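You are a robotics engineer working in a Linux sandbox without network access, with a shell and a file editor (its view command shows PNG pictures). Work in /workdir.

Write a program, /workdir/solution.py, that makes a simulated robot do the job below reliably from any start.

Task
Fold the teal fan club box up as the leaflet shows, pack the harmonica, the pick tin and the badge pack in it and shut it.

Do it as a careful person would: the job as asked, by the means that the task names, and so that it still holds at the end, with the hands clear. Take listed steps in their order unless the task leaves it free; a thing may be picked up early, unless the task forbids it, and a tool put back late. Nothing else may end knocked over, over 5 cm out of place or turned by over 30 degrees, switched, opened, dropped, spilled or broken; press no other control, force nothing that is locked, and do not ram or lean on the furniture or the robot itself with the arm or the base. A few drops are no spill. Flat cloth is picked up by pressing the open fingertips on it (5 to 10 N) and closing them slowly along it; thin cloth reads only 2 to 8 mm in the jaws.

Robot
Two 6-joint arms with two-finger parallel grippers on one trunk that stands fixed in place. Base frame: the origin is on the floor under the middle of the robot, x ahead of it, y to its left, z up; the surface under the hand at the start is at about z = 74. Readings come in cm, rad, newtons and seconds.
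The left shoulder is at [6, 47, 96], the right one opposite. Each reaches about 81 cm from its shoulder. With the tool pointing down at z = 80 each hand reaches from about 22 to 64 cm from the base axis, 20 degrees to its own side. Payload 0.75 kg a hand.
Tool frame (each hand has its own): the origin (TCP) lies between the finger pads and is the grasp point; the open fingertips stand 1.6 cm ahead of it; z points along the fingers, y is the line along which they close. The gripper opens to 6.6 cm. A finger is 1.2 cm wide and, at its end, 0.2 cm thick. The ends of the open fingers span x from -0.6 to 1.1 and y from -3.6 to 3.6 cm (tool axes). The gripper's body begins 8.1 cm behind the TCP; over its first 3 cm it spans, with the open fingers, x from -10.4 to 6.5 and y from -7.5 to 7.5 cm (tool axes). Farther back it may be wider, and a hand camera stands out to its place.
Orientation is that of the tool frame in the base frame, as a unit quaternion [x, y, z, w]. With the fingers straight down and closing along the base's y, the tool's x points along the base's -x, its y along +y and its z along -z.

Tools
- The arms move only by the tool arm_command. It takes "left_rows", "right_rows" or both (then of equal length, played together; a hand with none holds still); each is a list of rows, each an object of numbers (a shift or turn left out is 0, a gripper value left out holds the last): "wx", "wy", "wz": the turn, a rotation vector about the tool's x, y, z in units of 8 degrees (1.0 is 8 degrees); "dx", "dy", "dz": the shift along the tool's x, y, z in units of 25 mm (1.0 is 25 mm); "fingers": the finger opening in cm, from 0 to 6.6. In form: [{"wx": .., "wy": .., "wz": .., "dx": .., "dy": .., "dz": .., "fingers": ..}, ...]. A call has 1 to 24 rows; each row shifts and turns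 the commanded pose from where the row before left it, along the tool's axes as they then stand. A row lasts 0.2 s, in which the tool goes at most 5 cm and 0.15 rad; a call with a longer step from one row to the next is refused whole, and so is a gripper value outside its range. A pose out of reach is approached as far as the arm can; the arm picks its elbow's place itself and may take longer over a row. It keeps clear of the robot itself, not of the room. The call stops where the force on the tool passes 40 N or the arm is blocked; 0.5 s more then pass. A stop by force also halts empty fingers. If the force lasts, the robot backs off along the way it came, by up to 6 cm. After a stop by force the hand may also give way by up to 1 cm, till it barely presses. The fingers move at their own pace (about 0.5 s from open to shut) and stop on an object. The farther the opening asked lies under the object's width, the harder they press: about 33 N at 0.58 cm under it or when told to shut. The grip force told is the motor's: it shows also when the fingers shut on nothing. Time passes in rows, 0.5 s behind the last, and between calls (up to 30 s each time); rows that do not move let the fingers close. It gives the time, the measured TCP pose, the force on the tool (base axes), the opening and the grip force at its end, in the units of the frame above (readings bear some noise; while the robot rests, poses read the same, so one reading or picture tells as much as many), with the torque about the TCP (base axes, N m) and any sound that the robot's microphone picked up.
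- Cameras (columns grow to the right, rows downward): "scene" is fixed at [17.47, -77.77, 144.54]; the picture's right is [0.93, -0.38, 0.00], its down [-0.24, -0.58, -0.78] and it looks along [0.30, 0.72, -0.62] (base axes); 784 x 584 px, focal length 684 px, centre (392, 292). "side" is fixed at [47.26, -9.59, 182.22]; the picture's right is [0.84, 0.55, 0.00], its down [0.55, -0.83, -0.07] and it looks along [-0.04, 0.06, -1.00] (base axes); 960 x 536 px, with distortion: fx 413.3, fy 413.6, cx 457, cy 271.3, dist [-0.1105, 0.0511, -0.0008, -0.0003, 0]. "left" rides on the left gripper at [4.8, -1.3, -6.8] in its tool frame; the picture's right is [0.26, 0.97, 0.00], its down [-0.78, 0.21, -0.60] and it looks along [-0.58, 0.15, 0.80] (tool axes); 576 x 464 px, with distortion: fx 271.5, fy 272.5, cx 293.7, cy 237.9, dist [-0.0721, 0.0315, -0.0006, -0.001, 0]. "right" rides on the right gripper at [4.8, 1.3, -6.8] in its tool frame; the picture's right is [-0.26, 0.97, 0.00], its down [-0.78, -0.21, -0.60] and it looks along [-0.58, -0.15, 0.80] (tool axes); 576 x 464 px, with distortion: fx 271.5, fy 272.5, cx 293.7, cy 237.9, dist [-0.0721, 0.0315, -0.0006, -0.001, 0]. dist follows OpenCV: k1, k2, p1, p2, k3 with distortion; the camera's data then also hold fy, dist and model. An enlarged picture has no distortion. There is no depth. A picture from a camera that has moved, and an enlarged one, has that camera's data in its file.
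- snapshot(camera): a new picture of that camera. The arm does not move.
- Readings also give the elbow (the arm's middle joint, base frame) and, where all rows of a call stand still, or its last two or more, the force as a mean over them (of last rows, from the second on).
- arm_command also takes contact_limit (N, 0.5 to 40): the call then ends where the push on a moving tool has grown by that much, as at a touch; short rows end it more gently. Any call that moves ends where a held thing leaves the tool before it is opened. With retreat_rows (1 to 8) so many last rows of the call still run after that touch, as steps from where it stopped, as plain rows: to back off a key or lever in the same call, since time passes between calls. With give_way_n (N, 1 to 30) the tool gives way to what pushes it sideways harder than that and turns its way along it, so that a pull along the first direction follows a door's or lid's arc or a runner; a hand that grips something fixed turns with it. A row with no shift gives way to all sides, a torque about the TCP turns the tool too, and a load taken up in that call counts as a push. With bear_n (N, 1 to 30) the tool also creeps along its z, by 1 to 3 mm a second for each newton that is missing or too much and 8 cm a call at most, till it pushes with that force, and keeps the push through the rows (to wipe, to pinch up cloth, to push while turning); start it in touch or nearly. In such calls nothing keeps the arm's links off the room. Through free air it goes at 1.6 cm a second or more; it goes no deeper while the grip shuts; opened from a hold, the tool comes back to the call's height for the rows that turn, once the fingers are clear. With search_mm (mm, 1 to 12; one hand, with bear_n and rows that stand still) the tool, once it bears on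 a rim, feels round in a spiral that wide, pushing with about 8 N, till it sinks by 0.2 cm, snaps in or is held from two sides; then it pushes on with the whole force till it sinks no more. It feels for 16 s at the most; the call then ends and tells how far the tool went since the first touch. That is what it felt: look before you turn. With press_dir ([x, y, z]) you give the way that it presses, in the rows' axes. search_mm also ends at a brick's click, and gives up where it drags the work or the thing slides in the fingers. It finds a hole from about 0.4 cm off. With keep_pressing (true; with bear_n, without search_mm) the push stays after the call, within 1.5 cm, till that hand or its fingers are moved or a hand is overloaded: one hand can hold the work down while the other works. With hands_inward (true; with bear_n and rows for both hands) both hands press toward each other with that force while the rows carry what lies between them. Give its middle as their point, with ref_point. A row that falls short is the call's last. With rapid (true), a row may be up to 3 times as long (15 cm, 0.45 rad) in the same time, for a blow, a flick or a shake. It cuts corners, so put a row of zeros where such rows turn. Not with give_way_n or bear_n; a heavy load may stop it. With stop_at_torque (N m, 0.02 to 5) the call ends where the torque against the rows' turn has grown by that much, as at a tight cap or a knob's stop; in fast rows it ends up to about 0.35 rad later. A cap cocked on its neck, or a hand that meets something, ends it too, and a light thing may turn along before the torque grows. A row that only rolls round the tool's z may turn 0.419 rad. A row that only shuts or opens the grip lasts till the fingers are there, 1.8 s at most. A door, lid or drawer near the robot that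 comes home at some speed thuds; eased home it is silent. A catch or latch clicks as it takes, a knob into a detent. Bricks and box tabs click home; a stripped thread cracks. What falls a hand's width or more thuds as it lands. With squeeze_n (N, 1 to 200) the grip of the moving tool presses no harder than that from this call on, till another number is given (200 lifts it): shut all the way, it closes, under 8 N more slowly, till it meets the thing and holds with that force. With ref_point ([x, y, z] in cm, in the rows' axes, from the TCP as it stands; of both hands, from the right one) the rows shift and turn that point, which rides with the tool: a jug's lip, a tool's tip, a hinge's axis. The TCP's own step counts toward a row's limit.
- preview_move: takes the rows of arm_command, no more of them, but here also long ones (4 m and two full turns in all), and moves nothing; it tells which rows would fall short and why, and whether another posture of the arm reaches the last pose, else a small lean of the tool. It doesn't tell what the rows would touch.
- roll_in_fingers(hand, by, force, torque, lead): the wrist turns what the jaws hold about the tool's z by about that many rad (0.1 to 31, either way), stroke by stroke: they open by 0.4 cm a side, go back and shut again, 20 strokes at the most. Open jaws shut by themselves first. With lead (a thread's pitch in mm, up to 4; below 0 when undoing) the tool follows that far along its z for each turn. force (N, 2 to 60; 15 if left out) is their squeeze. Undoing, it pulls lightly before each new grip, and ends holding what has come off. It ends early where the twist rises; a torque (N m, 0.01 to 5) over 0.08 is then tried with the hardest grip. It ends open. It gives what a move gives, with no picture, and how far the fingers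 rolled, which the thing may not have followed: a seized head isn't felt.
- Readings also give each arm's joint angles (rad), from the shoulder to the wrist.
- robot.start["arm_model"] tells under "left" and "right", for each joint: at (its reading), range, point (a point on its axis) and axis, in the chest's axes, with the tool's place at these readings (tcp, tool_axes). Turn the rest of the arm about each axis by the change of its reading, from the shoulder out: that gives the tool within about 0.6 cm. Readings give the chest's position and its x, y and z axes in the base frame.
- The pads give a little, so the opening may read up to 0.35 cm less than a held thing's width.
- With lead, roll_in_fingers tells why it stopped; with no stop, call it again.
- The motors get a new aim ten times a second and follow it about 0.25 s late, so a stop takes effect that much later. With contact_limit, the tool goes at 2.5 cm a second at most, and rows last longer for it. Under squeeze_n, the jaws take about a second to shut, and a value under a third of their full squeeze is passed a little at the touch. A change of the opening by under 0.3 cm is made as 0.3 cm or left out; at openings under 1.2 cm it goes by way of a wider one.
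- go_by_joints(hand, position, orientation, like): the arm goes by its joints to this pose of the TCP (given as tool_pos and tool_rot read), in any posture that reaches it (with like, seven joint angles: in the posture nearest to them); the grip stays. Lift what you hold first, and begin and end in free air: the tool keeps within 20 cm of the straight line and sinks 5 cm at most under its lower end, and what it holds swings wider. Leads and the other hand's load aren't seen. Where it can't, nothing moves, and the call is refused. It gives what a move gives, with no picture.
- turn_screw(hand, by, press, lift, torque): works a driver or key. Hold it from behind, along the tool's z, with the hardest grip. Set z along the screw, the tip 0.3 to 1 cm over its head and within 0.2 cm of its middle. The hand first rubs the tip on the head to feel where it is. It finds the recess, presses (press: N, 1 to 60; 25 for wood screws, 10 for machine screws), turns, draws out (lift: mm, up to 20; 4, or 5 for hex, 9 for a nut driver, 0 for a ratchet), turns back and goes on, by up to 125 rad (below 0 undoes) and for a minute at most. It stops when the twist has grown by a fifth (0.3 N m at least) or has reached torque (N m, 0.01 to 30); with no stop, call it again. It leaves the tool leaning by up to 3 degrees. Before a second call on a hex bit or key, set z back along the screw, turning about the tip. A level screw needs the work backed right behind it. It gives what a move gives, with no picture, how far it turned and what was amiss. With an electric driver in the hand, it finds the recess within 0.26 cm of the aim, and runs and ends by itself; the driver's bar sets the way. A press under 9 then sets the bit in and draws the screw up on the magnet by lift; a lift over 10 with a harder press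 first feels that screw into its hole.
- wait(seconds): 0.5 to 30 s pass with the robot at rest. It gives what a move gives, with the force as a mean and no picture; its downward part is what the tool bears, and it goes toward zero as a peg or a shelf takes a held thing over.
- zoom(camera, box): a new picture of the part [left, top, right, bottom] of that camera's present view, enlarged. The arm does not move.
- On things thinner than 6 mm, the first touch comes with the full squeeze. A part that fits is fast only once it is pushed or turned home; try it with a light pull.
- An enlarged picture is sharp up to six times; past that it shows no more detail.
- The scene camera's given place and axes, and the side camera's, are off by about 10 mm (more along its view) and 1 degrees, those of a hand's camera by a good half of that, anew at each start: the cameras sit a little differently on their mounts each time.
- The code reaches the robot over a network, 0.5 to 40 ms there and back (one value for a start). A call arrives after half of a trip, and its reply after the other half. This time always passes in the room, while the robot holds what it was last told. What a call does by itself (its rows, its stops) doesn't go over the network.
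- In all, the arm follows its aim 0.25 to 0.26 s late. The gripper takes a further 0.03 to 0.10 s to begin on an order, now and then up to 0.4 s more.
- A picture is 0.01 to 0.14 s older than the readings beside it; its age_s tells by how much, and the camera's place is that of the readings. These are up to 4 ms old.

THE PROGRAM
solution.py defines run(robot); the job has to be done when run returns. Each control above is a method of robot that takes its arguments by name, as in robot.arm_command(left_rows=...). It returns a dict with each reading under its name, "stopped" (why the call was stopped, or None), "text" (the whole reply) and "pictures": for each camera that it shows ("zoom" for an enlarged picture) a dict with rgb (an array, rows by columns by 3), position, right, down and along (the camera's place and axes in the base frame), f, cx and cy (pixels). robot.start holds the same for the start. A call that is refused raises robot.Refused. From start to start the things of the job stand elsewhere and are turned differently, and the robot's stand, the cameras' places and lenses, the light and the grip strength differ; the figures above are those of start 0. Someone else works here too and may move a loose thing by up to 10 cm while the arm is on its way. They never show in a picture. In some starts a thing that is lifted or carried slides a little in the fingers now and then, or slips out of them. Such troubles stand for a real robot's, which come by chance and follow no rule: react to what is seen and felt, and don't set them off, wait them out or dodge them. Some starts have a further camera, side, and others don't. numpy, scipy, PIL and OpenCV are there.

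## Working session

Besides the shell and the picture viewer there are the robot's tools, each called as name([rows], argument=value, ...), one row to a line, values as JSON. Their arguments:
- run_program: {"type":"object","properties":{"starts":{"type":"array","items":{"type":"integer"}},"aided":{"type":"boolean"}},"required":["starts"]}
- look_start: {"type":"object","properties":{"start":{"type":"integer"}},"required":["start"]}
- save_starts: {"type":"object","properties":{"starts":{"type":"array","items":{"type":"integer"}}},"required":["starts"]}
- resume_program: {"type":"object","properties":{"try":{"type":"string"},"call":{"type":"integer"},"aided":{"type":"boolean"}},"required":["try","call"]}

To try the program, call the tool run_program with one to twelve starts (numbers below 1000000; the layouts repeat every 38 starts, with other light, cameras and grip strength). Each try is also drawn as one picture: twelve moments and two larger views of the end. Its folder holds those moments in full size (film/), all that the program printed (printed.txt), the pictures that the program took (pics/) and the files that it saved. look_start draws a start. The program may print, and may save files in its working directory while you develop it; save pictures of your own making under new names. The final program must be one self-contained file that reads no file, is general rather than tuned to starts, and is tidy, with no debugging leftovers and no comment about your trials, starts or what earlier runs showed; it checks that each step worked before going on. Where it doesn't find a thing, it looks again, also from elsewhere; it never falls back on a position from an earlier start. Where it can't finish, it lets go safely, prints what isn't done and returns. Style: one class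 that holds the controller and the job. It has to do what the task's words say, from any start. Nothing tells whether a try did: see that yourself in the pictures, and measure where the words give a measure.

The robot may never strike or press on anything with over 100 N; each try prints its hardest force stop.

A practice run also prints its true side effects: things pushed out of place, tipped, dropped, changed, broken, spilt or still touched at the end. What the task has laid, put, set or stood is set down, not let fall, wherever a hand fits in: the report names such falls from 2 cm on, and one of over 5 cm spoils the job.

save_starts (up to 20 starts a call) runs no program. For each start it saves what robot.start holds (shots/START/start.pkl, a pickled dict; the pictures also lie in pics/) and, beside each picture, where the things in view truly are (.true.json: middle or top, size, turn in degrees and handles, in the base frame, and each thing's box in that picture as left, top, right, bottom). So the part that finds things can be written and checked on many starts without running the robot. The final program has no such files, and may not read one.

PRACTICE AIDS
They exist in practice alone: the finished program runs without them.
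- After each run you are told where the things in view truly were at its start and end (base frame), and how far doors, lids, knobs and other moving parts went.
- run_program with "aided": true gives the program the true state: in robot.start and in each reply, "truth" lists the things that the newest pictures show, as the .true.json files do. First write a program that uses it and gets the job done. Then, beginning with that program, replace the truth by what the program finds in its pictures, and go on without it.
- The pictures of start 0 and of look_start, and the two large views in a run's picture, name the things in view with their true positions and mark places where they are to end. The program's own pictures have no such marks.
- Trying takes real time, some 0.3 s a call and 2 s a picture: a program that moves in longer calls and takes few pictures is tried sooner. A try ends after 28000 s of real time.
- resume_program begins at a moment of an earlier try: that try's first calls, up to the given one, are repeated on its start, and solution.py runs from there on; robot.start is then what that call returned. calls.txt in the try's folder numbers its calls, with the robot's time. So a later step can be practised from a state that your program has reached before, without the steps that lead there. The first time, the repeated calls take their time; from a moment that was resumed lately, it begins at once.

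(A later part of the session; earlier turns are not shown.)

```bash
cd /workdir && sed -n 520,820p src/c_job.py
```

```text
        self.park("right")
        self.hold_down("left", (0, 0), (5, -20), 0)
        first = self.fold("flap")
        self.hop("right", at(0) @ frame(origin=-5 * Z), 4.5)
        self.look("right")
        first = self.fold("flap")
        self.move("right", [at(0)], 1.5, rest=1)
        self.settle("right")
        self.grip("right", 0, 6, squeeze_n=14)
        self.move("right", [at(back) for back in np.linspace(0, 88, 13)[1:]], 1.2, rest=1)
        self.dwell()
        self.note("lifted")
        self.move("right", [at(back) for back in np.linspace(88, 50, 5)[1:]], 1.5, rest=1)
        self.grip("right", 5)
        self.draw_back("right", 6)
        self.expect("back", 33, 7)
        self.expect("lid", 15, 7)
        self.expect("flap", first - 3, 3)
        for side in SIDES:
            self.expect(side + " back ear", self.fold(side + " back ear"), 3)
        self.lift_off("left", 10)
        self.park("right")
        seen = self.measure("left", ["back", "lid"], [((0, 2), 90, (0, -25), 12), ((-4, 2), 60, (10, -30), 14)])
        self.note("back", "left")
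        self.est()
        if not seen or self.fold("back") + self.fold("lid") < 25:
            raise Hitch("the lid does not stay up")

    def shut(self):
        """Swing the lid over with the right hand, tuck the flap in with the left, and press the lid home."""
        def on_lid(back, lid, reach=9.0):
            lean = np.interp(back + lid, (50, 110, 160), (30, 20, 15))
            return self.touching(self.panel("lid", {"back": back, "lid": lid}), (0, -13.66 - reach), 1.8, (0, lean), -90)

        def tip(v, w):
            return self.place((0, v, w), (0, -42), 0)

        self.hop("left", tip(11, 10), OPEN)
        self.look("left")
        self.move("left", [tip(8.3, 8)], 1.5, 0)
        self.bear_on("left", tip(8.3, 5.3), 10)
        self.note("ridge", "left")
        back, lid = self.fold("back"), self.fold("lid")
        self.hop("right", frame(origin=-2.5 * self.box()[:3, 1]) @ on_lid(back, lid, 14.3), OPEN)
        for pose in ((back, lid, 14.3), (max(back, 50), max(lid, 20), 14.3), (65, max(lid, 25), 14.3),
                     (80, max(lid, 28), 14), (88, max(lid, 31), 11), (90, max(lid, 40))):
            self.move("right", [on_lid(*pose)], 1.2, rest=1)
        self.note("lid 40")
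        self.move("left", [tip(8.6, 6), tip(10.5, 5.6), tip(9.2, 3)], 1.0)
        self.move("right", [on_lid(90, lid) for lid in (47, 54, 62, 70)], 0.6, rest=1)
        self.note("lid 70")
        self.move("left", [tip(12, 4), tip(12, 7.5), tip(9, 7.5), tip(6.8, 7.2)], 0.8, rest=1)
        self.note("tucked", "left")
        self.move("right", [on_lid(90, 75), on_lid(90, 80)], 0.4, rest=1)
        self.note("lid 80")
        self.move("left", [tip(12, 7)], 1.0)
        self.move("right", [on_lid(90, 90)], 0.5, rest=1, press=6)
        self.dwell()
        self.lift_off("right", 8)
        self.lift_off("left", 6)
        self.note("shut")
        self.park("left")
        for name, angle, spread in (("back", 90, 2), ("lid", 89, 2), ("flap", 90, 0.5), ("near wing", 90, 0.5), ("far wing", 90, 0.5)):
            self.expect(name, angle, spread)
        self.loosen_box(1, 2)
        self.inspect("right", (0, -2), -90, (0, 10), 14)
        self.est()
        if self.fold("lid") < 84:
            raise Hitch("the lid does not stay shut")

    # ------------------------------------------------------------ the gifts

    def spot_gift(self, name, picture, near=None):
        """Fit a gift to a picture of the left camera, anywhere on the table or within 3 cm of a place."""
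        pose, wood = self.camera(picture), self.wood[picture["camera"]]
        if near is None:
            evidence = np.maximum(0, gift_evidence(name, from_above(picture, pose, TABLE + 2.2), wood))
            yaws, top = np.arange(0, 180, 10), gift_corners(name, np.zeros(4))[None, :4]
            scores = np.array([silhouette_score(evidence, top, Z, yaw) for yaw in yaws])
            best, row, column = np.unravel_index(scores.argmax(), scores.shape)
            near = *MAP_XY[row, column], TABLE + BOARD / 2, yaws[best]
        evidence = gift_evidence(name, picture["smooth"], wood)

        def shown(place):
            return covered(evidence, project(picture, pose, gift_corners(name, place)))

        place = np.array(near, float)
        sight = place[:3] - pose[:3, 3]
        steps = np.array([(1, 0, 0, 0), (0, 1, 0, 0), (*sight / sight[2], 0), (0, 0, 0, 12)])
        for size in (1, 1, 1, 0.5, 0.5, 0.25, 0.25, 0.25, 0.12, 0.12, 0.06):
            for step in steps * size:
                choices = [choice for choice in (place, place + step, place - step) if -0.3 < choice[2] - TABLE < BOARD + 0.3]
                place = max(choices, key=lambda choice: shown(choice).sum())
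        corners = gift_corners(name, place)
        own, around = shown(place), covered(evidence, project(picture, pose, 1.5 * corners - 0.5 * corners.mean(0)))
        whole = in_view(picture, project(picture, pose, corners)).sum() >= 6
        if whole and (own > 0).mean() > 0.5 and (around > 0).sum() < 1.3 * (own > 0).sum():
            return place
        return None

    def find_gift(self, name):
        """Look for a gift from above, from one place after another."""
        last = [self.gifts[name][:2] - (6, 0)] if name in self.gifts else []
        for x, y in last + [(36, 22), (42, 12), (42, 34), (30, 8), (30, 36), (32, -2), (50, 22)]:
            for spin in (0, -60):
                pose = frame(attitude((-12, -10 * (y < 5)), spin), (np.clip(x, 30, 48), np.clip(y, -2, 42), 98))
                if self.reaches("left", pose):
                    self.hop("left", pose, OPEN)
                    place = self.spot_gift(name, self.snap("left"))
                    if place is not None:
                        return place
        raise Hitch(f"the {name} was not found")

    def gift_grasp(self, name, place, tilt):
        """The left hand's pose on a gift that rests at place on one of its long edges, tilted by tilt."""
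        rise = GIFTS[name][0][1] / 2 * abs(polar(tilt)[1])
        return (frame(rot(Z, place[3]) @ rot(X, tilt), place[:3] + rise * Z) @ frame(rot(Y, 16) @ DOWN, 0.55 * Z)
                @ frame(origin=(-0.25, 0, -TIP)))

    def choose_grasp(self, name, place):
        """The way round (added to its yaw) and the least tilt with which the left hand reaches a gift."""
        def stretch(turned):
            wrist = carry(self.gift_grasp(name, place + (0, 0, 0, turned), 0), (0, 0, -20))
            return abs(np.linalg.norm(wrist - self.arms["left"]["points"][1]) - 40)

        for tilt in (0, 8, -8, 16, -16, 24, -24, 32, -32):
            for turned in sorted((0, 180), key=stretch):
                grasp = self.gift_grasp(name, place + (0, 0, 0, turned), tilt)
                if all(self.reaches("left", frame(origin=height * Z) @ grasp) for height in (0, 8)):
                    return turned, tilt
        raise Hitch(f"the {name} is out of reach")

    def holds(self, name):
        return self.squeeze("left") > 3 and abs(self.width("left") - GIFTS[name][0][1]) < 0.7

    def hover(self, name):
        """Come to rest with the open left fingers just over a gift, following it if it is moved meanwhile."""
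        heights = []
        for _ in range(10):
            if not heights:
                place = self.gifts[name] = self.find_gift(name)
                turned, tilt = self.choose_grasp(name, place)
                place, heights = place + (0, 0, 0, turned), [8, 4.5, 2.7]
            place[2] = TABLE + BOARD
            self.hop("left", frame(origin=heights[0] * Z) @ self.gift_grasp(name, place, tilt), OPEN)
            if len(heights) == 1:
                self.settle("left", 0.15)
            aimed, place = place, self.spot_gift(name, self.snap("left"), place)
            self.note(f"{name} at {place}", "left")
            if place is None:
                heights = []
            elif len(heights) > 1:
                heights.pop(0)
            elif np.linalg.norm((place - aimed)[:2]) < 0.5:
                return place, tilt
        raise Hitch(f"the {name} does not lie still")

    def fetch(self, name):
        """Feel for what a gift lies on, take it across its width with the left hand and lift it over the walls."""
        def at(underside):
            return self.gift_grasp(name, np.array([*place[:2], underside, place[3]]), tilt)

        place, tilt = self.hover(name)
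        self.move("left", [at(TABLE + BOARD + 2)], 0.8, min(OPEN, GIFTS[name][0][1] + 1.3), 2)
        for underside in TABLE + np.array([1.7, 0.7, 0, -0.6, -1.1]):
            self.move("left", [at(underside)], 0.6, rest=1)
            if self.lag("left")[2] < -0.45:
                break
        underside -= self.lag("left")[2] - 0.45
        self.note(f"felt {underside:.2f}", "left")
        if underside > TABLE + BOARD + 0.7:
            raise Hitch(f"the fingers did not get down beside the {name}")
        self.move("left", [at(underside)], 0.6, rest=1)
        self.grip("left", 0, 6, squeeze_n=22)
        self.note("gripped", "left")
        if not self.holds(name):
            raise Hitch(f"the {name} was not gripped")
        self.fetched_at = at(underside)
        self.learnt["left"] = np.zeros((2, 6))
        self.move("left", [at(underside + 2)], 0.6)
        self.move("left", [at(TABLE + 7.5)], 1.5)

    def packed(self, name, place):
        u, v, _ = carry(inverse(self.box()), gift_corners(name, place)).T
        return abs(u).max() < 7.4 and -8.2 < v.min() and v.max() < 7

    def view_floor(self):
        return self.inspect("left", (-2, 5), 90, (5, -12), 14)

    def pack(self, name):
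        """Carry a gift into its place in the box and see that it lies there."""
        def slot():
            u, v, yaw = GIFTS[name][1]
            return np.array([*carry(self.box(), (u, v, HALF)), self.state[2] + yaw])

        def above(height):
            return frame(origin=height * Z) @ self.gift_grasp(name, slot(), GIFTS[name][2])

        self.bring(35, -10)
        self.park("right")
        if name not in self.gifts or not self.packed(name, self.gifts[name]):
            self.fetch(name)
            self.move("left", [above(7.2)], 2.0, rest=1)
            self.look("left")
            self.move("left", [above(6.5)], rest=1)
            self.settle("left", 0.15)
            self.note("over", "left")
            if not self.holds(name):
                raise Hitch(f"the {name} slipped out of the fingers")
            self.move("left", [above(-0.15)], 0.8, rest=1, may_stop=True)
            self.note("down", "left")
            self.fetched_at, self.gifts[name] = None, slot()
            self.grip("left", GIFTS[name][0][1] + 0.8, 4)
            self.draw_back("left", 8)
            self.loosen_box(0.3, 1)
        picture = self.view_floor()
        place = self.spot_gift(name, picture, self.gifts.pop(name))
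        place = self.spot_gift(name, picture) if place is None else place
        self.note(f"{name} lies at {place}", "left")
        if place is not None:
            self.gifts[name] = place
        if place is None or not self.packed(name, place):
            raise Hitch(f"the {name} does not lie in the box")

    # ------------------------------------------------------------ the job

    def withdraw(self):
        """Let go safely and take both hands clear."""
        if self.fetched_at is not None and self.squeeze("left") > 3 and self.width("left") > 1.5:
            pose, self.fetched_at = self.fetched_at, None
            self.hop("left", pose)
        self.fetched_at = None
        for hand in HANDS:
            if self.tool(hand)[2, 3] < TABLE + 24:
                self.grip(hand, min(OPEN, max(4.5, self.width(hand) + 1)))
                self.draw_back(hand, 7)
            self.synchronise(hand)
        for hand in HANDS:
            self.park(hand)

    def recover(self, creases):
        """Withdraw, find the box again and measure anew the folds that were being worked on."""
        self.withdraw()
        for name in creases:
            self.expect(name, self.fold(name), 20)
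        view = frame(attitude((-10, 0), 0), (np.clip(self.state[0] - 6, 30, 40), np.clip(self.state[1], -30, -8), 103))
        self.move("right", [view], fingers=OPEN, rest=2)
        pictures = [self.snap(name) for name in self.fixed_cameras + ["right"]]
        self.locate_box(pictures, self.state[2] + np.arange(-45, 46, 3))
        for picture in pictures:
            self.track(picture)
        self.inspect("right", (-3, -2), -90, (0, 12), 16)
        self.note("recovered")
        self.est()

    def plan(self):
        """The steps: what each is called, what does it, its arguments, and the creases that it works on."""
        yield "see the blank", self.study_right, (), []
        for side in ("far", "near"):
            yield f"fold up the {side} side", self.raise_side, (side,), [side]
        yield "see the box with the left hand", self.study_left, (), []
        yield "crease the inner wall", self.crease_inner_wall, (), ["inner"]
        for end in ("back", "front"):
            yield f"fold in the {end} ears", self.fold_ears, (end,), [f"{side} {end} ear" for side in SIDES]
        yield "raise the front wall", self.raise_front, (), ["front", "inner"]
        yield "lock the front wall", self.lock_front, (), ["front", "inner"]
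        yield "press the front wall home", self.seat_front, (), []
        yield "fold the flap", self.crease_flap, (), ["flap"]
        for side in ("far", "near"):
            yield f"fold the {side} wing", self.raise_wing, (side,), [side + " wing"]
        yield "raise the back wall", self.raise_back, (), ["back", "lid"]
        for name in GIFTS:
            yield f"pack the {name}", self.pack, (name,), []
        yield "shut the lid", self.shut, (), ["back", "lid"]

    def attempt(self, title, step, arguments, creases):
        for tries in range(4):
            try:
                if tries:
                    self.recover(creases)
                return step(*arguments)
            except (Hitch, self.robot.Refused) as hitch:
                print(f"{title}: {hitch}")
                self.note("hitch")
        raise Trouble

    def run(self):
        steps = list(self.plan())
        try:
            self.find_blank()
            while steps:
                self.attempt(*steps[0])
                steps.pop(0)
        except (Trouble, self.robot.Refused):
            print("Not done:", "; ".join(step[0] for step in steps))
        try:
            self.withdraw()
        except (Trouble, self.robot.Refused) as trouble:
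            print("The hands could not be parked:", trouble)
```

```bash
cd /workdir && cat src/b_core.py
```

```text
# Layout of the estimate: box (x, y, yaw), fold angles, joint and camera-mount errors of each
# arm, errors of the fixed cameras, and the jitter of the newest picture.
BOX, FOLDS = slice(0, 3), slice(3, 17)
ERRORS = {"left": slice(17, 29), "right": slice(29, 41), "scene": slice(41, 47), "side": slice(47, 53)}
JITTER = slice(53, 59)
ARM_SPREAD = [0.015, 0.015, 0.015, 0.05, 0.05, 0.05] + [0.45] * 3 + [0.01] * 3
FIXED_SPREAD = [1.2, 1.2, 2.0, 0.018, 0.018, 0.018]
JITTER_SPREAD = np.array([0.04] * 3 + [0.002] * 3)
JOINTS = [0, 1, 3, 4, 5, 6]
STIFFNESS = np.array([60, 240, 260, 70, 300, 30])  # of the joints, N m per rad
# Silhouette of a finger in the tool frame (y from its inner tip), as straight pieces.
FINGER_LINES = np.array([[(1.32, 1.34, -0.9), (0.8, 0.2, 1.67)], [(0.55, 0.01, 1.67), (-0.17, 0.0, 1.67)],
                         [(-0.17, 0.0, 1.67), (-1.11, 0.26, -0.9)]])


class BoxPacker:
    def __init__(self, robot):
        self.robot = robot
        self.reading = robot.start
        self.arms = {}
        for hand in HANDS:
            model = robot.start["arm_model"][hand]
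            self.arms[hand] = {
                "rest": np.array(model["at"])[JOINTS],
                "range": np.array(model["range"])[JOINTS],
                "points": np.array(model["point"])[JOINTS] + robot.start["chest position"],
                "axes": np.array([unit(model["axis"][k]) for k in JOINTS]),
                "tool": frame(Rotation.from_matrix(np.transpose(model["tool_axes"])).as_matrix(),
                              np.add(model["tcp"], robot.start["chest position"]))}
        self.mount = {hand: inverse(self.read_pose(hand)) @ read_picture(robot.start["pictures"][hand])["pose"]
                      for hand in HANDS}
        self.command = {hand: self.read_pose(hand) for hand in HANDS}
        self.aim = {hand: self.read_joints(hand) for hand in HANDS}
        self.slack = {hand: np.zeros(6) for hand in HANDS}
        self.learnt = {hand: np.zeros((2, 6)) for hand in HANDS}
        self.fixed_cameras = [name for name in ("scene", "side") if name in robot.start["pictures"]]
        self.holding = dict.fromkeys(HANDS)
        self.wood = {name: wood_colour(read_picture(data)) for name, data in robot.start["pictures"].items()}
        self.gifts = {}  # where each was last seen
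        self.fetched_at = None  # the left hand's pose as it took the gift that it carries
        self.ground = 0.0  # height of a fingertip that bears on the card
        self.clicks = 0
        self.shown = 0
        self.state = np.zeros(59)
        self.state[BOX] = 40, -12, 0
        self.cover = np.diag(np.square([3, 3, 4] + [0.3] * 14 + ARM_SPREAD * 2 + FIXED_SPREAD * 2 + [1] * 6))

    # ------------------------------------------------------------ kinematics

    def read_pose(self, hand):
        return frame(Rotation.from_quat(self.reading[hand + "_tool_rot"]).as_matrix(),
                     self.reading[hand + "_tool_pos"])

    def read_joints(self, hand):
        return np.array(self.reading[hand + "_joint angles"])[JOINTS]

    def forward(self, hand, joints):
        """Tool pose and Jacobian at these joint angles."""
        arm, chain, points, axes = self.arms[hand], np.eye(4), [], []
        for point, axis, angle in zip(arm["points"], arm["axes"], joints - arm["rest"]):
            points.append(carry(chain, point))
            axes.append(chain[:3, :3] @ axis)
            chain = chain @ about(point, turn(axis * angle))
        tool = chain @ arm["tool"]
        return tool, np.hstack([np.cross(axes, tool[:3, 3] - points), axes]).T

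    def solve(self, hand, pose, seed):
        """Joint angles near seed that reach pose, or None."""
        joints = seed.copy()
        for _ in range(30):
            tool, jacobian = self.forward(hand, joints)
            miss = np.r_[pose[:3, 3] - tool[:3, 3], rotvec(pose[:3, :3] @ tool[:3, :3].T)]
            if abs(miss[:3]).max() < 0.002 and abs(miss[3:]).max() < 1e-4:
                return joints
            step = np.linalg.lstsq(jacobian, miss, rcond=None)[0]
            joints += step * min(1, 0.4 / abs(step).max())
            joints[2] = max(joints[2], 0.2)
        return None

    def joint_errors(self, hand):
        return self.state[ERRORS[hand]][:6]

    def tool(self, hand):
        """Where the tool truly is."""
        joints = self.read_joints(hand)
        return (self.forward(hand, joints + self.joint_errors(hand))[0] @ inverse(self.forward(hand, joints)[0])
                @ self.read_pose(hand))

    def posture(self, hand, pose):
        """True joint angles for pose with the elbow up and the wrist unflipped, or None if out of range."""
        arm = self.arms[hand]
        wrist = carry(pose, [0, 0, -20]) - arm["points"][1]
        home = arm["points"][4] - arm["points"][1]
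        swing = np.radians(wrap(np.degrees(np.arctan2(wrist[1], wrist[0]) - np.arctan2(home[1], home[0]))))
        seed = np.array([arm["rest"][0] + swing * arm["axes"][0, 2], 0.6, 1.2, 0, 1.3, 0])
        start = self.forward(hand, seed)[0]
        seed[5] += np.radians(wrap(lean_and_spin(pose[:3, :3])[1] - lean_and_spin(start[:3, :3])[1])) \
            * np.sign(arm["axes"][5, 2])
        joints = self.solve(hand, pose, seed)
        if joints is None:
            return None
        joints[5] = np.radians(wrap(np.degrees(joints[5])))
        return joints if self.in_range(hand, joints, 0.12) and joints[2] > 0.4 else None

    def reaches(self, hand, pose):
        return (carry(pose, BODY)[:, ::2] > STAND).any(1).all() and self.posture(hand, pose) is not None

    def in_range(self, hand, joints, margin):
        low, high = self.arms[hand]["range"].T
        return ((joints - self.joint_errors(hand) > low + margin) & (joints - self.joint_errors(hand) < high - margin)).all()

    # ------------------------------------------------------------ motion

    def hear(self, reading):
        self.reading = reading
        self.clicks += sum(line.count("click") for line in reading["text"].splitlines() if line.startswith("heard"))

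    def dwell(self, seconds=8):
        """A crease takes its set while it is held."""
        self.hear(self.robot.wait(seconds=seconds))

    def play(self, rows, **options):
        """Send rows ({hand: list}) in calls of at most 24."""
        count = max(map(len, rows.values()))
        for first in range(0, count, 24):
            part = {hand + "_rows": (some + [{"dx": 0}] * (count - len(some)))[first:first + 24]
                    for hand, some in rows.items()}
            self.hear(self.robot.arm_command(**part, **options))
            if self.reading["stopped"]:
                self.after_stop()
                return False
            if "out of reach" in self.reading["text"]:
                raise Hitch("a pose was out of reach")
        return True

    def after_stop(self):
        """A stop makes both arms hold where they are: take note, and let a hand that pins the box bear on again."""
        holding, self.holding, why = self.holding, dict.fromkeys(HANDS), self.reading["stopped"]
        for hand in HANDS:
            self.aim[hand], self.slack[hand] = self.read_joints(hand), np.zeros(6)
            self.command[hand] = self.forward(hand, self.aim[hand] + self.softness(hand, self.aim[hand]).mean(0))[0]
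        for hand, hold in holding.items():
            if hold:
                self.pin(hand, *hold)
        self.reading["stopped"] = why

    def rows_to(self, hand, joints):
        """Rows that take the commanded pose to these read joint angles."""
        goal, rows = self.forward(hand, joints)[0], []
        whole = inverse(self.command[hand]) @ goal
        count = int(max(np.linalg.norm(whole[:3, 3]) / 4.9, np.linalg.norm(rotvec(whole[:3, :3])) / 0.148)) + 1
        for left in range(count, 0, -1):
            rest = inverse(self.command[hand]) @ goal
            shift, spin = rest[:3, 3] / left, rotvec(rest[:3, :3]) / left
            rows.append(dict(zip(("dx", "dy", "dz", "wx", "wy", "wz"), map(float, np.r_[shift / 2.5, np.degrees(spin) / 8]))))
            self.command[hand] = self.command[hand] @ twist(np.r_[shift, spin])
        return rows

    def trace(self, hand, poses, pace):
        """True joint angles, one set a row, along straight lines through poses."""
        joints = self.aim[hand] + self.joint_errors(hand)
        last, track = self.forward(hand, joints)[0], []
        for pose in poses:
            (lean_a, spin_a), (lean_b, spin_b) = lean_and_spin(last[:3, :3]), lean_and_spin(pose[:3, :3])
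            spin = wrap(spin_b - spin_a)
            limit = self.arms[hand]["range"][5, 1]
            end = self.posture(hand, pose)
            if end is not None and abs(end[5] - joints[5] - np.radians(spin) * np.sign(self.arms[hand]["axes"][5, 2])) > limit:
                spin -= 360 * np.sign(spin)
            swing = np.radians(np.hypot(np.linalg.norm(lean_b - lean_a), spin))
            count = int(max(np.linalg.norm(pose[:3, 3] - last[:3, 3]) / pace, swing / min(0.13, 0.08 * pace))) + 1
            for share in np.arange(1, count + 1) / count:
                step = frame(attitude(lean_a + share * (lean_b - lean_a), spin_a + share * spin),
                             last[:3, 3] + share * (pose[:3, 3] - last[:3, 3]))
                joints = self.solve(hand, step, joints)
                if joints is None or not self.in_range(hand, joints, 0.03):
                    raise Hitch(f"the {hand} hand cannot reach {np.round(step[:3, 3], 1)}")
                track.append(joints)
            last = pose
        return track

    def softness(self, hand, joints):
        """The lead that each joint needs over its aim while it turns down, and while it turns up."""
        wrist = carry(self.forward(hand, joints)[0], [0, 0, -14]) - self.arms[hand]["points"][1]
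        load = np.hypot(*wrist[:2]) / 50
        sag = np.radians([0, -1.0 * load, -0.45, 0, -0.05, 0])
        drag = np.radians([0.16, 0.35 + 0.45 * load, 0.36, 0.12, 0.18, 0.15])
        return np.array([sag - drag, sag + drag]) + self.learnt[hand]

    def rows_at(self, hand, joints, force=np.zeros(3)):
        """Rows to these read joint angles, led for friction and for a force (N, base axes) to be exerted."""
        self.aim[hand] = joints
        low, high = self.softness(hand, joints)
        lead = (low + high + self.slack[hand] * (high - low)) / 2
        lead += self.forward(hand, joints)[1][:3].T @ force / 100 / STIFFNESS
        return self.rows_to(hand, joints + lead)

    def rows_for(self, hand, poses, pace=3.0, fingers=None, force=np.zeros(3), firm=False):
        """Rows through true poses.  If firm, the shoulder's friction is never counted on to help with the force."""
        rows = []
        for joints in self.trace(hand, poses, pace):
            joints = joints - self.joint_errors(hand)
            self.slack[hand] = np.clip(self.slack[hand] + (joints - self.aim[hand]) / np.radians(0.12), -1, 1)
            if firm:
                self.slack[hand][1] = 1
            rows += self.rows_at(hand, joints, force)
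        if fingers is not None:
            rows[0]["fingers"] = float(fingers)
        return rows

    def move(self, hand, poses, pace=3.0, fingers=None, rest=0, press=0, push=(0, 0), firm=False, may_stop=False,
             **options):
        """Go through poses, bearing down with press newtons and along u, v with push."""
        self.holding[hand] = None
        for _ in range(5):
            rows = self.rows_for(hand, poses, pace, fingers, self.box()[:3, :3] @ [*push, -press], firm)
            if self.play({hand: rows + [{"dx": 0}] * rest}, **options):
                return True
            if "left the tool" not in self.reading["stopped"] or self.fetched_at is not None:
                break
            gaps = [np.linalg.norm((pose - self.tool(hand))[:3] * (10, 10, 10, 1)) for pose in poses]
            poses = poses[int(np.argmin(gaps)):]
        if not may_stop:
            raise Hitch(f"the {hand} hand was stopped")
        return False

    def pin(self, hand, pose, press):
        if not self.move(hand, [pose], 0.5, rest=1, press=press, may_stop=True):
            press *= 0.7
            self.move(hand, [pose], 0.5, rest=1, press=press)
        self.holding[hand] = pose, press

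    def lag(self, hand):
        """From the TCP to its aim, in base axes."""
        return self.forward(hand, self.aim[hand])[0][:3, 3] - self.read_pose(hand)[:3, 3]

    def settle(self, hand, tolerance=0.1):
        """In free air, work off what friction has left between the tool and its aim."""
        for _ in range(4):
            if np.linalg.norm(self.lag(hand)) < tolerance:
                break
            miss = self.aim[hand] - self.read_joints(hand)
            self.learnt[hand] += 0.8 * miss * [self.slack[hand] == -1, self.slack[hand] == 1]
            self.learnt[hand] = np.clip(self.learnt[hand], -0.02, 0.02)
            self.slack[hand] = np.where(abs(miss) > 0.001, np.sign(miss), self.slack[hand])
            self.play({hand: self.rows_at(hand, self.aim[hand]) + [{"dx": 0}]})

    def synchronise(self, hand):
        """In free air, make the robot's commanded pose a known one."""
        self.aim[hand], self.slack[hand] = self.read_joints(hand), np.zeros(6)
        self.learnt[hand] = np.zeros((2, 6))
        pose = self.forward(hand, self.aim[hand] + self.softness(hand, self.aim[hand]).mean(0))[0]
        self.hear(self.robot.go_by_joints(hand=hand, position=pose[:3, 3].tolist(),
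                                          orientation=Rotation.from_matrix(pose[:3, :3]).as_quat().tolist()))
        self.command[hand] = pose

    def grip(self, hand, opening, rows=3, **options):
        self.play({hand: [{"fingers": float(opening)}] * rows}, **options)

    def width(self, hand):
        return self.reading[hand + "_grip_width"]

    def load(self, hand):
        """The downward push that the motors tell, their friction included."""
        return self.reading[hand + "_ft_force"][2]

    def squeeze(self, hand):
        return self.reading[hand + "_grasp_force"]

    # ------------------------------------------------------------ the estimate

    def box(self, state=None):
        x, y, yaw = (self.state if state is None else state)[BOX]
        return frame(rot(Z, yaw), (x, y, TABLE + HALF))

    def fold(self, name):
        return self.state[3 + CREASES.index(name)]

    def frames(self, state=None):
        state = self.state if state is None else state
        return panel_frames(self.box(state), state[FOLDS])

    def forget(self, index, spread, value=None):
        """Widen one entry of the estimate, after something may have moved it."""
        self.cover[index, index] += spread ** 2
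        if value is not None:
            self.state[index] = value

    def expect(self, name, angle, spread):
        k = 3 + CREASES.index(name)
        self.cover[k], self.cover[:, k] = 0, 0
        self.forget(k, spread, angle)

    def doubt(self, name):
        k = 3 + CREASES.index(name)
        return np.sqrt(self.cover[k, k])

    def loosen_box(self, shift, yaw):
        for index, spread in enumerate((shift, shift, yaw)):
            self.forget(index, spread)

    def camera(self, picture, state=None):
        """Where the camera of this picture truly was."""
        state = self.state if state is None else state
        name, pose = picture["camera"], picture["pose"]
        errors = state[ERRORS[name]]
        if name in HANDS:
            joints = picture["joints"]
            pose = self.forward(name, joints + errors[:6])[0] @ inverse(self.forward(name, joints)[0]) @ pose
        return pose @ twist(errors[-6:])

    def label(self, name, data):
        picture = dict(read_picture(data), camera=name)
        if name in HANDS:
            picture["joints"] = self.read_joints(name)
        return picture

    def snap(self, name):
        return self.label(name, self.robot.snapshot(camera=name)["pictures"][name])

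    def slopes(self, picture, state, points, normals, panels):
        """Derivatives, by the state, of where points on the panels fall along the pixel normals."""
        pose = self.camera(picture, state) @ twist(state[JITTER])
        here = project(picture, pose, points)
        pull = np.column_stack([((project(picture, pose, points + 1e-3 * axis) - here) * normals).sum(1) / 1e-3
                                for axis in np.eye(3)])
        moment = np.cross(points, pull)
        slopes, frames = np.zeros((len(points), len(state))), self.frames(state)
        slopes[:, :2] = pull[:, :2]
        slopes[:, 2] = np.radians(np.cross(points - frames[0, :3, 3], pull)[:, 2])
        for k, name in enumerate(CREASES):
            point, axis = carry(frames[k + 1], PANELS[name][1]), frames[k + 1, :3, :3] @ PANELS[name][2]
            slopes[:, 3 + k] = np.radians(np.cross(points - point, pull) @ axis) * CARRIES[k, panels]
        for k in np.r_[ERRORS[picture["camera"]], JITTER]:
            nudged = state.copy()
            nudged[k] += 1e-5
            change = (self.camera(picture, nudged) @ twist(nudged[JITTER]) @ inverse(pose) - np.eye(4)) / 1e-5
            slopes[:, k] = -pull @ change[:3, 3] - moment @ change[(2, 0, 1), (1, 2, 0)]
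        return slopes

    def fit(self, picture, prior, cover, state, wanted):
        """Refine state on the wanted edges.  Gives the state and its covariance."""
        trust = np.linalg.inv(cover)
        for shrink in (1, 0.7, 0.45, 0.3, 0.18, 0.1, 0, 0):
            index, local, pixels, normals = visible_edges(
                picture, self.camera(picture, state) @ twist(state[JITTER]), self.frames(state), wanted)
            if len(index) < 12:
                return prior, cover
            panels = EDGE_PANEL[index]

            def placed(guess):
                own = self.frames(guess)[panels]
                return np.einsum("nij,nj->ni", own[:, :3, :3], local) + own[:, :3, 3]

            slopes = self.slopes(picture, state, placed(state), normals, panels)
            width = np.sqrt(np.einsum("ni,ij,nj->n", slopes, cover, slopes))
            reach = np.maximum(3.0, shrink * np.minimum(50, 2.2 * width))
            found, offset = match_outline(picture, pixels, normals, reach)
            found &= abs(offset - slopes @ (prior - state)) < 3.5 * width + 2
            if found.sum() < 12:
                return prior, cover
            goal = pixels + offset[:, None] * normals
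            for sharpness in (3, 5, 8):
                scale = np.maximum(0.7, reach / sharpness)
                pose = self.camera(picture, state) @ twist(state[JITTER])
                miss = ((project(picture, pose, placed(state)) - goal) * normals).sum(1)
                weight = found / (1 + (miss / scale) ** 2) / (2 * scale) ** 2
                total = trust + slopes.T @ (slopes * weight[:, None])
                state = state - np.linalg.solve(total, slopes.T @ (weight * miss) + trust @ (state - prior))
        return state, np.linalg.inv(total)

    def search_folds(self, picture, pose, state, group, spreads, wanted):
        """The angles of a group of creases that the picture bears out best, and their votes."""
        entries, step = np.add(group, 3), 1.0 + len(group)
        ranges = [np.arange(max(0, middle - 3 * spread), min(180, middle + 3 * spread), step)
                  for middle, spread in zip(state[entries], spreads)]
        best, guess = (None, -np.inf), state.copy()
        for angles in itertools.product(*ranges):
            guess[entries] = angles
            votes = edge_votes(picture, *visible_edges(picture, pose, self.frames(guess), wanted)[2:])
            votes -= 0.5 * (((guess - state)[entries] / spreads) ** 2).sum()
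            if votes > best[1]:
                best = angles, votes
        return best

    def track(self, picture):
        """Fit the estimate to the card's edges in a picture.  False, and no change, if the picture belies it."""
        prior, cover = self.state.copy(), self.cover.copy()
        prior[JITTER], cover[JITTER], cover[:, JITTER] = 0, 0, 0
        cover[JITTER, JITTER] = np.diag(JITTER_SPREAD ** 2)
        spread = np.sqrt(np.diag(cover)[FOLDS])
        doubtful = spread > 5

        def known():
            return ~CARRIES[doubtful].any(0)[EDGE_PANEL]

        state, new_cover = self.fit(picture, prior, cover, prior, known())
        pose = self.camera(picture, state) @ twist(state[JITTER])
        found_one = False
        for k, name in enumerate(CREASES):
            if not doubtful[k] or CARRIES[:k, k + 1][doubtful[:k]].any():
                continue
            group = [k] + [n for n in range(k + 1, len(CREASES)) if doubtful[n] and CREASES[n] == SEARCHED_WITH.get(name)]
            doubtful[group] = False
            angles, votes = self.search_folds(picture, pose, state, group, spread[group], known() & CARRIES[k][EDGE_PANEL])
            doubtful[group] = votes < 4 * len(group) ** 2
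            if not doubtful[k]:
                state, found_one, entries = state.copy(), True, np.add(group, 3)
                state[entries] = prior[entries] = angles
                cover[entries], cover[:, entries] = 0, 0
                cover[entries, entries] = 3 ** 2
        if found_one:
            state, new_cover = self.fit(picture, prior, cover, state, known())
        pose = self.camera(picture, state) @ twist(state[JITTER])
        self.shown, belied = agreement(picture, *visible_edges(picture, pose, self.frames(state), known())[2:])
        if belied > 8 + 0.5 * self.shown:
            return False
        self.state, self.cover = state, new_cover
        return True

    def sight_fingers(self, picture):
        """Correct the hand camera's mount from where the open fingers show in its picture."""
        hand = picture["camera"]
        shares = np.linspace(0.15, 0.85, 6)[:, None, None]
        way = np.tile(FINGER_LINES[:, 1] - FINGER_LINES[:, 0], (6, 1))
        points = (FINGER_LINES[:, 0] + shares * way[:3]).reshape(-1, 3) + [0, self.reading[hand + "_grip_width"] / 2, 0]
        points, way = np.vstack([points, points * (1, -1, 1)]), np.vstack([way, way * (1, -1, 1)])
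        columns = np.r_[ERRORS[hand]][6:]
        prior, trust = self.state.copy(), np.linalg.inv(self.cover)

        def pixels_of(places, errors):
            return project(picture, self.mount[hand] @ twist(errors), places)

        state = prior.copy()
        for reach in (12, 8, 5, 3, 3):
            pixels = pixels_of(points, state[columns])
            normals = (pixels_of(points + 0.01 * way, state[columns]) - pixels)[:, ::-1] * (-1, 1)
            normals *= (np.sign(points[:, 1]) / np.linalg.norm(normals, axis=1))[:, None]
            steps = np.arange(-reach - 6, reach + 6.01, 0.5)
            green = colours_at(picture, pixels[:, None] + steps[None, :, None] * normals[:, None])[..., 1]
            offset, score = best_peak(np.gradient(gaussian_filter1d(green, 1.0, axis=1), axis=1),
                                      np.roll(green, -4, 1) > 1.5 * np.roll(green, 4, 1), steps, reach)
            if (score > 1).mean() < 0.7:
                return False
            slopes = np.zeros((len(points), len(state)))
            slopes[:, columns] = np.column_stack([((pixels_of(points, state[columns] + 1e-5 * nudge) - pixels)
                                                   * normals).sum(1) / 1e-5 for nudge in np.eye(6)])
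            weight = (score > 1) / (1 + (2 * offset / reach) ** 2) / 2.5 ** 2
            total = trust + slopes.T @ (slopes * weight[:, None])
            state = state + np.linalg.solve(total, slopes.T @ (weight * offset) - trust @ (state - prior))
        self.state, self.cover = state, np.linalg.inv(total)
        return True

    def place(self, point, lean=(0, 0), spin=0, part=(0.25, 0, TIP)):
        """The TCP pose that brings a part of the tool to a point; point, lean and spin are in the box frame."""
        return self.box() @ frame(attitude(lean, spin), point) @ frame(origin=np.negative(part))

    def locate_box(self, pictures, yaws):
        """Find the box, folded as estimated, anywhere on the table."""
        corners = [carry(pose, np.column_stack([PANELS[name][3], np.zeros(len(PANELS[name][3]))]))
                   for name, pose in zip(NAMES, panel_frames(np.eye(4), self.state[FOLDS]))]
        maps = [(teal_evidence(from_above(picture, self.camera(picture), TABLE)),
                 self.box()[:3, 3] - self.camera(picture)[:3, 3]) for picture in pictures]
        scores = np.array([sum(silhouette_score(evidence, corners, view, yaw) for evidence, view in maps) for yaw in yaws])
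        best, row, column = np.unravel_index(scores.argmax(), scores.shape)
        self.cover[BOX], self.cover[:, BOX] = 0, 0
        self.state[BOX] = *MAP_XY[row, column], yaws[best]
        self.loosen_box(2.5, 4)
```

```bash
cd /workdir && cat src/a_geom.py
```

```text
"""Fold the teal mailer box as its leaflet shows, pack the three gifts and shut the lid.

Lengths are in cm and fold angles in degrees.  The box frame has its origin in the middle
of the floor panel: u points to the far side, v to the front wall, w up.
"""
import itertools

import cv2
import numpy as np
from scipy.ndimage import gaussian_filter1d
from scipy.spatial.transform import Rotation

TABLE = 74.0
HALF = 0.15  # half the card's thickness
HANDS = ("left", "right")
OPEN = 6.6
TIP = 1.6  # the fingertips' lead over the TCP
DOWN = np.diag([-1.0, 1.0, -1.0])
X, Y, Z = np.eye(3)
SIGN = {"far": 1, "near": -1, "front": 1, "back": -1}
SIDES = ("near", "far")
STAND = 20.0, 84.0  # the robot's stand lies nearer than this x and lower than this z
BODY = np.array([(-10.4, 0, -8.1), (-10.4, 0, -13), (6.5, 0, -5.8), (0, -7.5, -8.1), (0, 7.5, -8.1)])
# Size of each gift; its place in the box (u, v, yaw); and its tilt as it is set down there, which
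# keeps the fingers off the walls and the wrist within reach.
GIFTS = {"harmonica": ((10.2, 2.7, 1.9), (-0.5, -5.0, 180), 32),
         "pick tin": ((6.2, 4.6, 1.9), (-2.9, 1.8, 90), 5),
         "badge pack": ((8.5, 5.0, 2.0), (3.3, 1.7, 90), -10)}
BOARD = 0.9  # thickness of the board that the gifts lie on


class Trouble(Exception):
    """A step could not be done."""


class Hitch(Trouble):
    """Something went otherwise than planned; the step may be tried again."""


# ---------------------------------------------------------------- geometry

def unit(v):
    v = np.asarray(v, float)
    return v / np.linalg.norm(v)


def turn(vector):
    """Rotation matrix of a rotation vector in radians."""
    return cv2.Rodrigues(np.asarray(vector, float))[0]


def rot(axis, degrees):
    return turn(unit(axis) * np.radians(degrees))


def rotvec(matrix):
    return Rotation.from_matrix(matrix).as_rotvec()


def frame(rotation=np.eye(3), origin=(0, 0, 0)):
    pose = np.eye(4)
    pose[:3, :3], pose[:3, 3] = rotation, origin
    return pose


def about(point, rotation):
    return frame(rotation, point - rotation @ point)


def inverse(pose):
    return frame(pose[:3, :3].T, -pose[:3, :3].T @ pose[:3, 3])


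def carry(pose, points):
    return np.asarray(points, float) @ pose[:3, :3].T + pose[:3, 3]


def twist(six):
    return frame(turn(six[3:]), six[:3])


def polar(degrees):
    return np.array([np.cos(np.radians(degrees)), np.sin(np.radians(degrees))])


def wrap(degrees):
    return (degrees + 180) % 360 - 180


def within(polygon, points):
    a, b = polygon, np.roll(polygon, -1, 0)
    x, y = points[:, :1], points[:, 1:2]
    cut = (b[:, 0] - a[:, 0]) * (y - a[:, 1]) / (b[:, 1] - a[:, 1] + 1e-12) + a[:, 0]
    return (((a[:, 1] > y) != (b[:, 1] > y)) & (x < cut)).sum(1) % 2 == 1


def attitude(lean, spin):
    """Tool axes: fingers down, spun about the vertical, then leant so that they point along lean."""
    return turn(np.radians([lean[1], -lean[0], 0])) @ rot(Z, spin) @ DOWN


def lean_and_spin(rotation):
    along = rotation[:, 2]
    size = np.hypot(*along[:2])
    lean = along[:2] / max(size, 1e-9) * np.degrees(np.arctan2(size, -along[2]))
    upright = turn(np.radians([-lean[1], lean[0], 0])) @ rotation
    return lean, np.degrees(np.arctan2(-upright[0, 1], upright[1, 1]))


# ---------------------------------------------------------------- the blank

def make_panels():
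    """Name -> (parent, point on the crease, crease axis, anticlockwise outline when flat)."""
    def mirrored(half):
        return half + [(-u, v) for u, v in half[::-1]]

    panels = {
        "floor": (None, (0, 0), (1, 0), mirrored([(8.15, -8.66), (8.15, 8.66)])),
        "front": ("floor", (0, 8.66), (1, 0), mirrored([(8.15, 8.66), (8.15, 13.66)])),
        "top": ("front", (0, 13.66), (1, 0), mirrored([(7.82, 13.66), (7.82, 14.32)])),
        "inner": ("top", (0, 14.32), (1, 0), mirrored(
            [(7.82, 14.32), (7.57, 19.1), (6.15, 19.1), (5.95, 19.4), (2.95, 19.4), (2.75, 19.1)])),
        "back": ("floor", (0, -8.66), (-1, 0), mirrored([(8.15, -13.66), (8.15, -8.66)])),
        "lid": ("back", (0, -13.66), (-1, 0), mirrored([(7.82, -29.8), (7.82, -13.66)])),
        "flap": ("lid", (0, -29.8), (-1, 0), mirrored([(6.05, -33.95), (7.2, -29.8)])),
    }
    for name, sign in (("near", -1), ("far", 1)):
        parts = {
            "": ("floor", (8.15, 0), (0, -sign), [(8.15, -8.33), (13.15, -8.33), (13.15, 8.33), (8.15, 8.33)]),
            " front ear": (name, (0, 8.33), (1, 0),
                           [(8.45, 8.33), (12.98, 8.33), (12.98, 12.15), (12.0, 14.26), (8.45, 14.26)]),
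            " back ear": (name, (0, -8.33), (-1, 0),
                          [(8.45, -14.14), (11.98, -14.14), (12.98, -12.1), (12.98, -8.33), (8.45, -8.33)]),
            " wing": ("lid", (7.82, 0), (0, -sign), [(7.82, -29.1), (11.87, -27.6), (11.87, -18.8), (10.92, -16.95),
                                                     (9.83, -15.47), (8.85, -14.68), (7.82, -14.27)]),
        }
        for part, (parent, (u, v), axis, outline) in parts.items():
            panels[name + part] = (parent, (sign * u, v), axis, [(sign * a, b) for a, b in outline][::sign])
    return {name: (parent, np.array([*point, 0.0]), np.array([*axis, 0.0]), np.array(outline, float))
            for name, (parent, point, axis, outline) in panels.items()}


PANELS = make_panels()
NAMES = list(PANELS)
CREASES = NAMES[1:]
SEARCHED_WITH = {"front": "inner", "back": "lid"}
SLOTS = [np.array([(u + a * 1.8, 8.0 + b * 0.21) for a, b in ((-1, -1), (-1, 1), (1, 1), (1, -1))])
         for u in (-4.45, 4.45)]


def carried_by(crease, panel):
    return panel is not None and (panel == crease or carried_by(crease, PANELS[panel][0]))


CARRIES = np.array([[carried_by(crease, panel) for panel in NAMES] for crease in CREASES])


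def springback(angle):
    """The angle at which a crease comes to rest after being bent that far."""
    return max(0, 0.6 * (angle - 15))


def panel_frames(box, angles):
    frames = {"floor": box}
    for name, angle in zip(CREASES, angles):
        parent, point, axis, _ = PANELS[name]
        frames[name] = frames[parent] @ about(point, rot(axis, angle))
    return np.array([frames[name] for name in NAMES])


def make_edges(step=0.5):
    """Points along all cut edges: panel number, place on the flat blank, direction."""
    outlines = [(k, PANELS[name][3]) for k, name in enumerate(NAMES)] + [(0, slot) for slot in SLOTS]
    panel, place, way = [], [], []
    for k, outline in outlines:
        for a, b in zip(outline, np.roll(outline, -1, 0)):
            count = int(np.linalg.norm(b - a) / step)
            for share in (np.arange(count) + 0.5) / max(count, 1):
                point, along = a + share * (b - a), unit(b - a)
                beyond = (point + 0.05 * np.array([along[1], -along[0]]))[None]
                crease = any(within(other, beyond)[0] for _, other in outlines[:len(NAMES)])
                in_slot = any(within(slot, beyond)[0] for slot in SLOTS)
                panel.append((k, crease and not in_slot))
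                place.append([*point, 0])
                way.append([*along, 0])
    return np.array(panel)[:, 0], np.array(panel)[:, 1] == 1, np.array(place), np.array(way)


EDGE_PANEL, EDGE_IS_CREASE, EDGE_PLACE, EDGE_WAY = make_edges()


def first_hit(frames, eye, rays):
    """How far along each ray the first panel lies, and its number (-1 for none)."""
    depth, which = np.full(len(rays), np.inf), np.full(len(rays), -1)
    for k, pose in enumerate(frames):
        start, way = carry(inverse(pose), eye), rays @ pose[:3, :3]
        for face in (-HALF, HALF):
            reach = (face - start[2]) / np.where(abs(way[:, 2]) < 1e-9, 1e-9, way[:, 2])
            spot = (start + reach[:, None] * way)[:, :2]
            hit = (reach > 0) & (reach < depth) & within(PANELS[NAMES[k]][3], spot)
            if k == 0:
                hit &= ~within(SLOTS[0], spot) & ~within(SLOTS[1], spot)
            depth[hit], which[hit] = reach[hit], k
    return depth, which


# ---------------------------------------------------------------- pictures

def read_picture(data):
    axes = np.column_stack([data["right"], data["down"], data["along"]])
    return {"rgb": data["rgb"],
            "smooth": cv2.GaussianBlur(data["rgb"].astype("f4"), (0, 0), 0.8),
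            "pose": frame(Rotation.from_matrix(axes).as_matrix(), data["position"]),
            "lens": np.array([[data["f"], 0, data["cx"] - 0.5], [0, data.get("fy", data["f"]), data["cy"] - 0.5],
                              [0, 0, 1.0]]),
            "dist": np.array(data.get("dist", np.zeros(5)), float)}


def project(picture, pose, points):
    """Pixels of base-frame points for a camera at pose; far outside the picture for points behind it."""
    local = carry(inverse(pose), points)
    depth = np.maximum(local[..., 2], 1e-3)
    x, y = np.clip(local[..., 0] / depth, -3, 3), np.clip(local[..., 1] / depth, -3, 3)
    k1, k2, p1, p2, k3 = picture["dist"]
    r = x * x + y * y
    gain = 1 + r * (k1 + r * (k2 + r * k3))
    bent = np.stack([x * gain + 2 * p1 * x * y + p2 * (r + 2 * x * x),
                     y * gain + p1 * (r + 2 * y * y) + 2 * p2 * x * y], -1)
    return np.where(local[..., 2:] > 1, bent * np.diag(picture["lens"])[:2] + picture["lens"][:2, 2], -1e4)


def rays_of(picture, pose, pixels):
    flat = cv2.undistortPoints(np.asarray(pixels, float).reshape(-1, 1, 2), picture["lens"], picture["dist"])
    return np.column_stack([flat.reshape(-1, 2), np.ones(len(flat))]) @ pose[:3, :3].T


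def in_view(picture, pixels, margin=3):
    height, width = picture["rgb"].shape[:2]
    return ((pixels > margin) & (pixels < (width - 1 - margin, height - 1 - margin))).all(-1)


def colours_at(picture, pixels):
    return cv2.remap(picture["smooth"], pixels[..., 0].astype("f4"), pixels[..., 1].astype("f4"), cv2.INTER_LINEAR)


def tealness(colours):
    return (colours[..., 1] - colours[..., 0]) / (colours[..., 1] + colours[..., 0] + 12)


def visible_edges(picture, pose, frames, wanted=True):
    """Where the camera sees a teal face end: edge number, point in its panel, pixel, outward normal."""
    own = frames[EDGE_PANEL]

    def placed(local):
        return np.einsum("nij,nj->ni", own[:, :3, :3], local) + own[:, :3, 3]

    def pixels_of(local):
        return project(picture, pose, placed(local))

    middle = pixels_of(EDGE_PLACE)
    normal = (pixels_of(EDGE_PLACE + 0.05 * EDGE_WAY) - middle)[:, ::-1] * (1, -1)
    normal /= np.linalg.norm(normal, axis=1)[:, None] + 1e-9
    normal *= np.sign(((pixels_of(EDGE_PLACE + 0.05 * np.cross(EDGE_WAY, Z)) - middle) * normal).sum(1))[:, None]
    face = np.sign(((pose[:3, 3] - own[:, :3, 3]) * own[:, :3, 2]).sum(1))
    cut_width = 2 * ((pixels_of(EDGE_PLACE - HALF * face[:, None] * Z) - middle) * normal).sum(1)
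    face = np.where(EDGE_IS_CREASE & (cut_width > 0), -face, face)
    cut_width = np.where(EDGE_IS_CREASE, 0, np.maximum(cut_width, 0))
    local = EDGE_PLACE + HALF * face[:, None] * Z
    pixels = pixels_of(local)
    index = np.flatnonzero(in_view(picture, pixels) & normal.any(1) & wanted)
    if len(index):
        beyond = pixels[index] + (cut_width[index, None] + 1) * normal[index]
        depth, behind = first_hit(frames, pose[:3, 3], rays_of(picture, pose, beyond))
        free = depth > carry(inverse(pose), placed(local)[index])[:, 2] + 0.8
        index = index[free & ((behind < 0) | (cut_width[index] > 1.5))]
    return index, local[index], pixels[index], normal[index]


def best_peak(strength, allowed, steps, reach):
    """For each row, the offset of the strongest allowed peak (nearer ones are favoured) and its height."""
    peak = (strength >= np.roll(strength, 1, 1)) & (strength > np.roll(strength, -1, 1))
    score = np.where(peak & allowed & (abs(steps) <= reach), strength * np.exp(-0.5 * (steps / reach) ** 2), 0)
    rows, k = np.arange(len(score)), np.clip(score.argmax(1), 1, len(steps) - 2)
    a, b, c = strength[rows, k - 1], strength[rows, k], strength[rows, k + 1]
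    return steps[k] + 0.25 * (a - c) / np.minimum(a - 2 * b + c, -1e-6), score.max(1)


def match_outline(picture, pixels, normals, reach):
    """Search along each normal for the end of the teal: found, offset."""
    steps = np.arange(-np.max(reach) - 6, np.max(reach) + 6.01, 0.5)
    colours = colours_at(picture, pixels[:, None] + steps[None, :, None] * normals[:, None])
    red, teal = colours[..., 0], tealness(colours)
    inside, red_inside = np.roll(teal, 4, 1), np.roll(red, 4, 1)
    tan_outside = np.max([(np.roll(teal, -k, 1) < 0.5 * inside) & (np.roll(red, -k, 1) > 1.05 * red_inside)
                          for k in (2, 4, 7)], 0)
    fall = np.gradient(gaussian_filter1d(red - colours[..., 1], 1.0, axis=1), axis=1)
    offset, score = best_peak(fall, (inside > 0.1) & tan_outside, steps, np.reshape(reach, (-1, 1)))
    return score > 1, offset


def edge_votes(picture, pixels, normals):
    """How well the picture bears out these edges."""
    if len(pixels) == 0:
        return 0
    found = match_outline(picture, pixels, normals, 4.0)[0]
    inside = colours_at(picture, (pixels - 5 * normals)[None])[0]
    return np.where(found, 1, -0.3 * (tealness(inside) > 0.1) - (tealness(inside) < -0.06) * (inside[:, 0] > 70)).sum()


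def agreement(picture, pixels, normals):
    """How many of these edge points the picture shows, and how many it belies."""
    if len(pixels) == 0:
        return 0, 0
    found = match_outline(picture, pixels, normals, 3.0)[0]
    inside, outside = (teal_evidence(colours_at(picture, (pixels + k * normals)[None])[0]) for k in (-4, 8))
    return found.sum(), (~found & ((inside < 0) | (inside + outside == 2))).sum()


MAP_ORIGIN, MAP_CELL, MAP_SHAPE = np.array([0.0, -80.0]), 0.5, (200, 280)
MAP_XY = MAP_ORIGIN + MAP_CELL * np.dstack(np.meshgrid(*map(np.arange, MAP_SHAPE), indexing="ij"))


def from_above(picture, pose, height, places=MAP_XY):
    """The picture's colours on a level grid; black where it shows nothing."""
    points = np.dstack([places, np.full(places.shape[:2], height)])
    return colours_at(picture, project(picture, pose, points))


def teal_evidence(colours):
    """1 for the card's teal, -1 for anything else that is bright, 0 for the robot and for shade."""
    teal = tealness(colours)
    return (teal > 0.12) * 1.0 - ((teal < -0.04) & (colours[..., 0] > 60))


def silhouette_score(evidence, corners, view, yaw):
    """For each cell of a map, how well the box fits there; corners are its panels', view is the line of sight."""
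    half = 90
    mask = np.zeros((2 * half + 1,) * 2, "u1")
    for panel in corners:
        turned = panel @ rot(Z, yaw).T
        cells = (turned - turned[:, 2:] * view / view[2])[:, :2] / MAP_CELL + half
        cv2.fillPoly(mask, [np.round(cells[:, ::-1]).astype("i4")], 1)
    template = 2.0 * mask - cv2.dilate(mask, np.ones((13, 13), "u1"))
    return cv2.filter2D(evidence, -1, template / mask.sum(), borderType=cv2.BORDER_CONSTANT)


def chroma(colours):
    """Log ratios of red to green and of green to blue."""
    return -np.diff(np.log(colours + 4), axis=-1)


def wood_colour(picture):
    colours = picture["smooth"]
    return np.median(colours[(tealness(colours) < -0.04) & (colours[..., 0] > 70)], 0)


def gift_evidence(name, colours, wood):
    """1 for a gift's colours, -1 for others, 0 for what may hide them: the fingers, deep shade and glare."""
    red, yellow = np.moveaxis(chroma(colours) - chroma(wood), -1, 0)
    light = colours.max(-1) / wood.max()
    if name == "pick tin":
        own = (red > 0.32) & (yellow < -0.1)
    elif name == "badge pack":
        own = (yellow > 0.2) & (abs(red) < 0.3)
    else:
        own = (yellow < -0.2) & (abs(red + 0.22) < 0.13) & (light > 0.5) | (abs(red - 0.35) < 0.17) & (abs(yellow + 0.1) < 0.15)
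    unsure = (light < 0.3) | (colours[..., 1] > 1.35 * wood[1]) & (name == "badge pack")
    return np.where(own & (light > 0.2), 1.0, unsure - 1.0)


def gift_corners(name, place):
    """The corners, lower four first, of a gift that lies at place (x, y, z of its underside, yaw)."""
    corners = [(a / 2, b / 2, c) for c in (0, 1) for a, b in ((-1, -1), (1, -1), (1, 1), (-1, 1))]
    return carry(frame(rot(Z, place[3]), place[:3]), np.multiply(corners, GIFTS[name][0]))


def covered(evidence, pixels):
    """The evidence within the convex hull of these pixels."""
    mask = np.zeros(evidence.shape, "u1")
    cv2.fillConvexPoly(mask, cv2.convexHull(np.round(16 * np.clip(pixels, -2000, 2000)).astype("i4")), 1, shift=4)
    return evidence[mask > 0]
```

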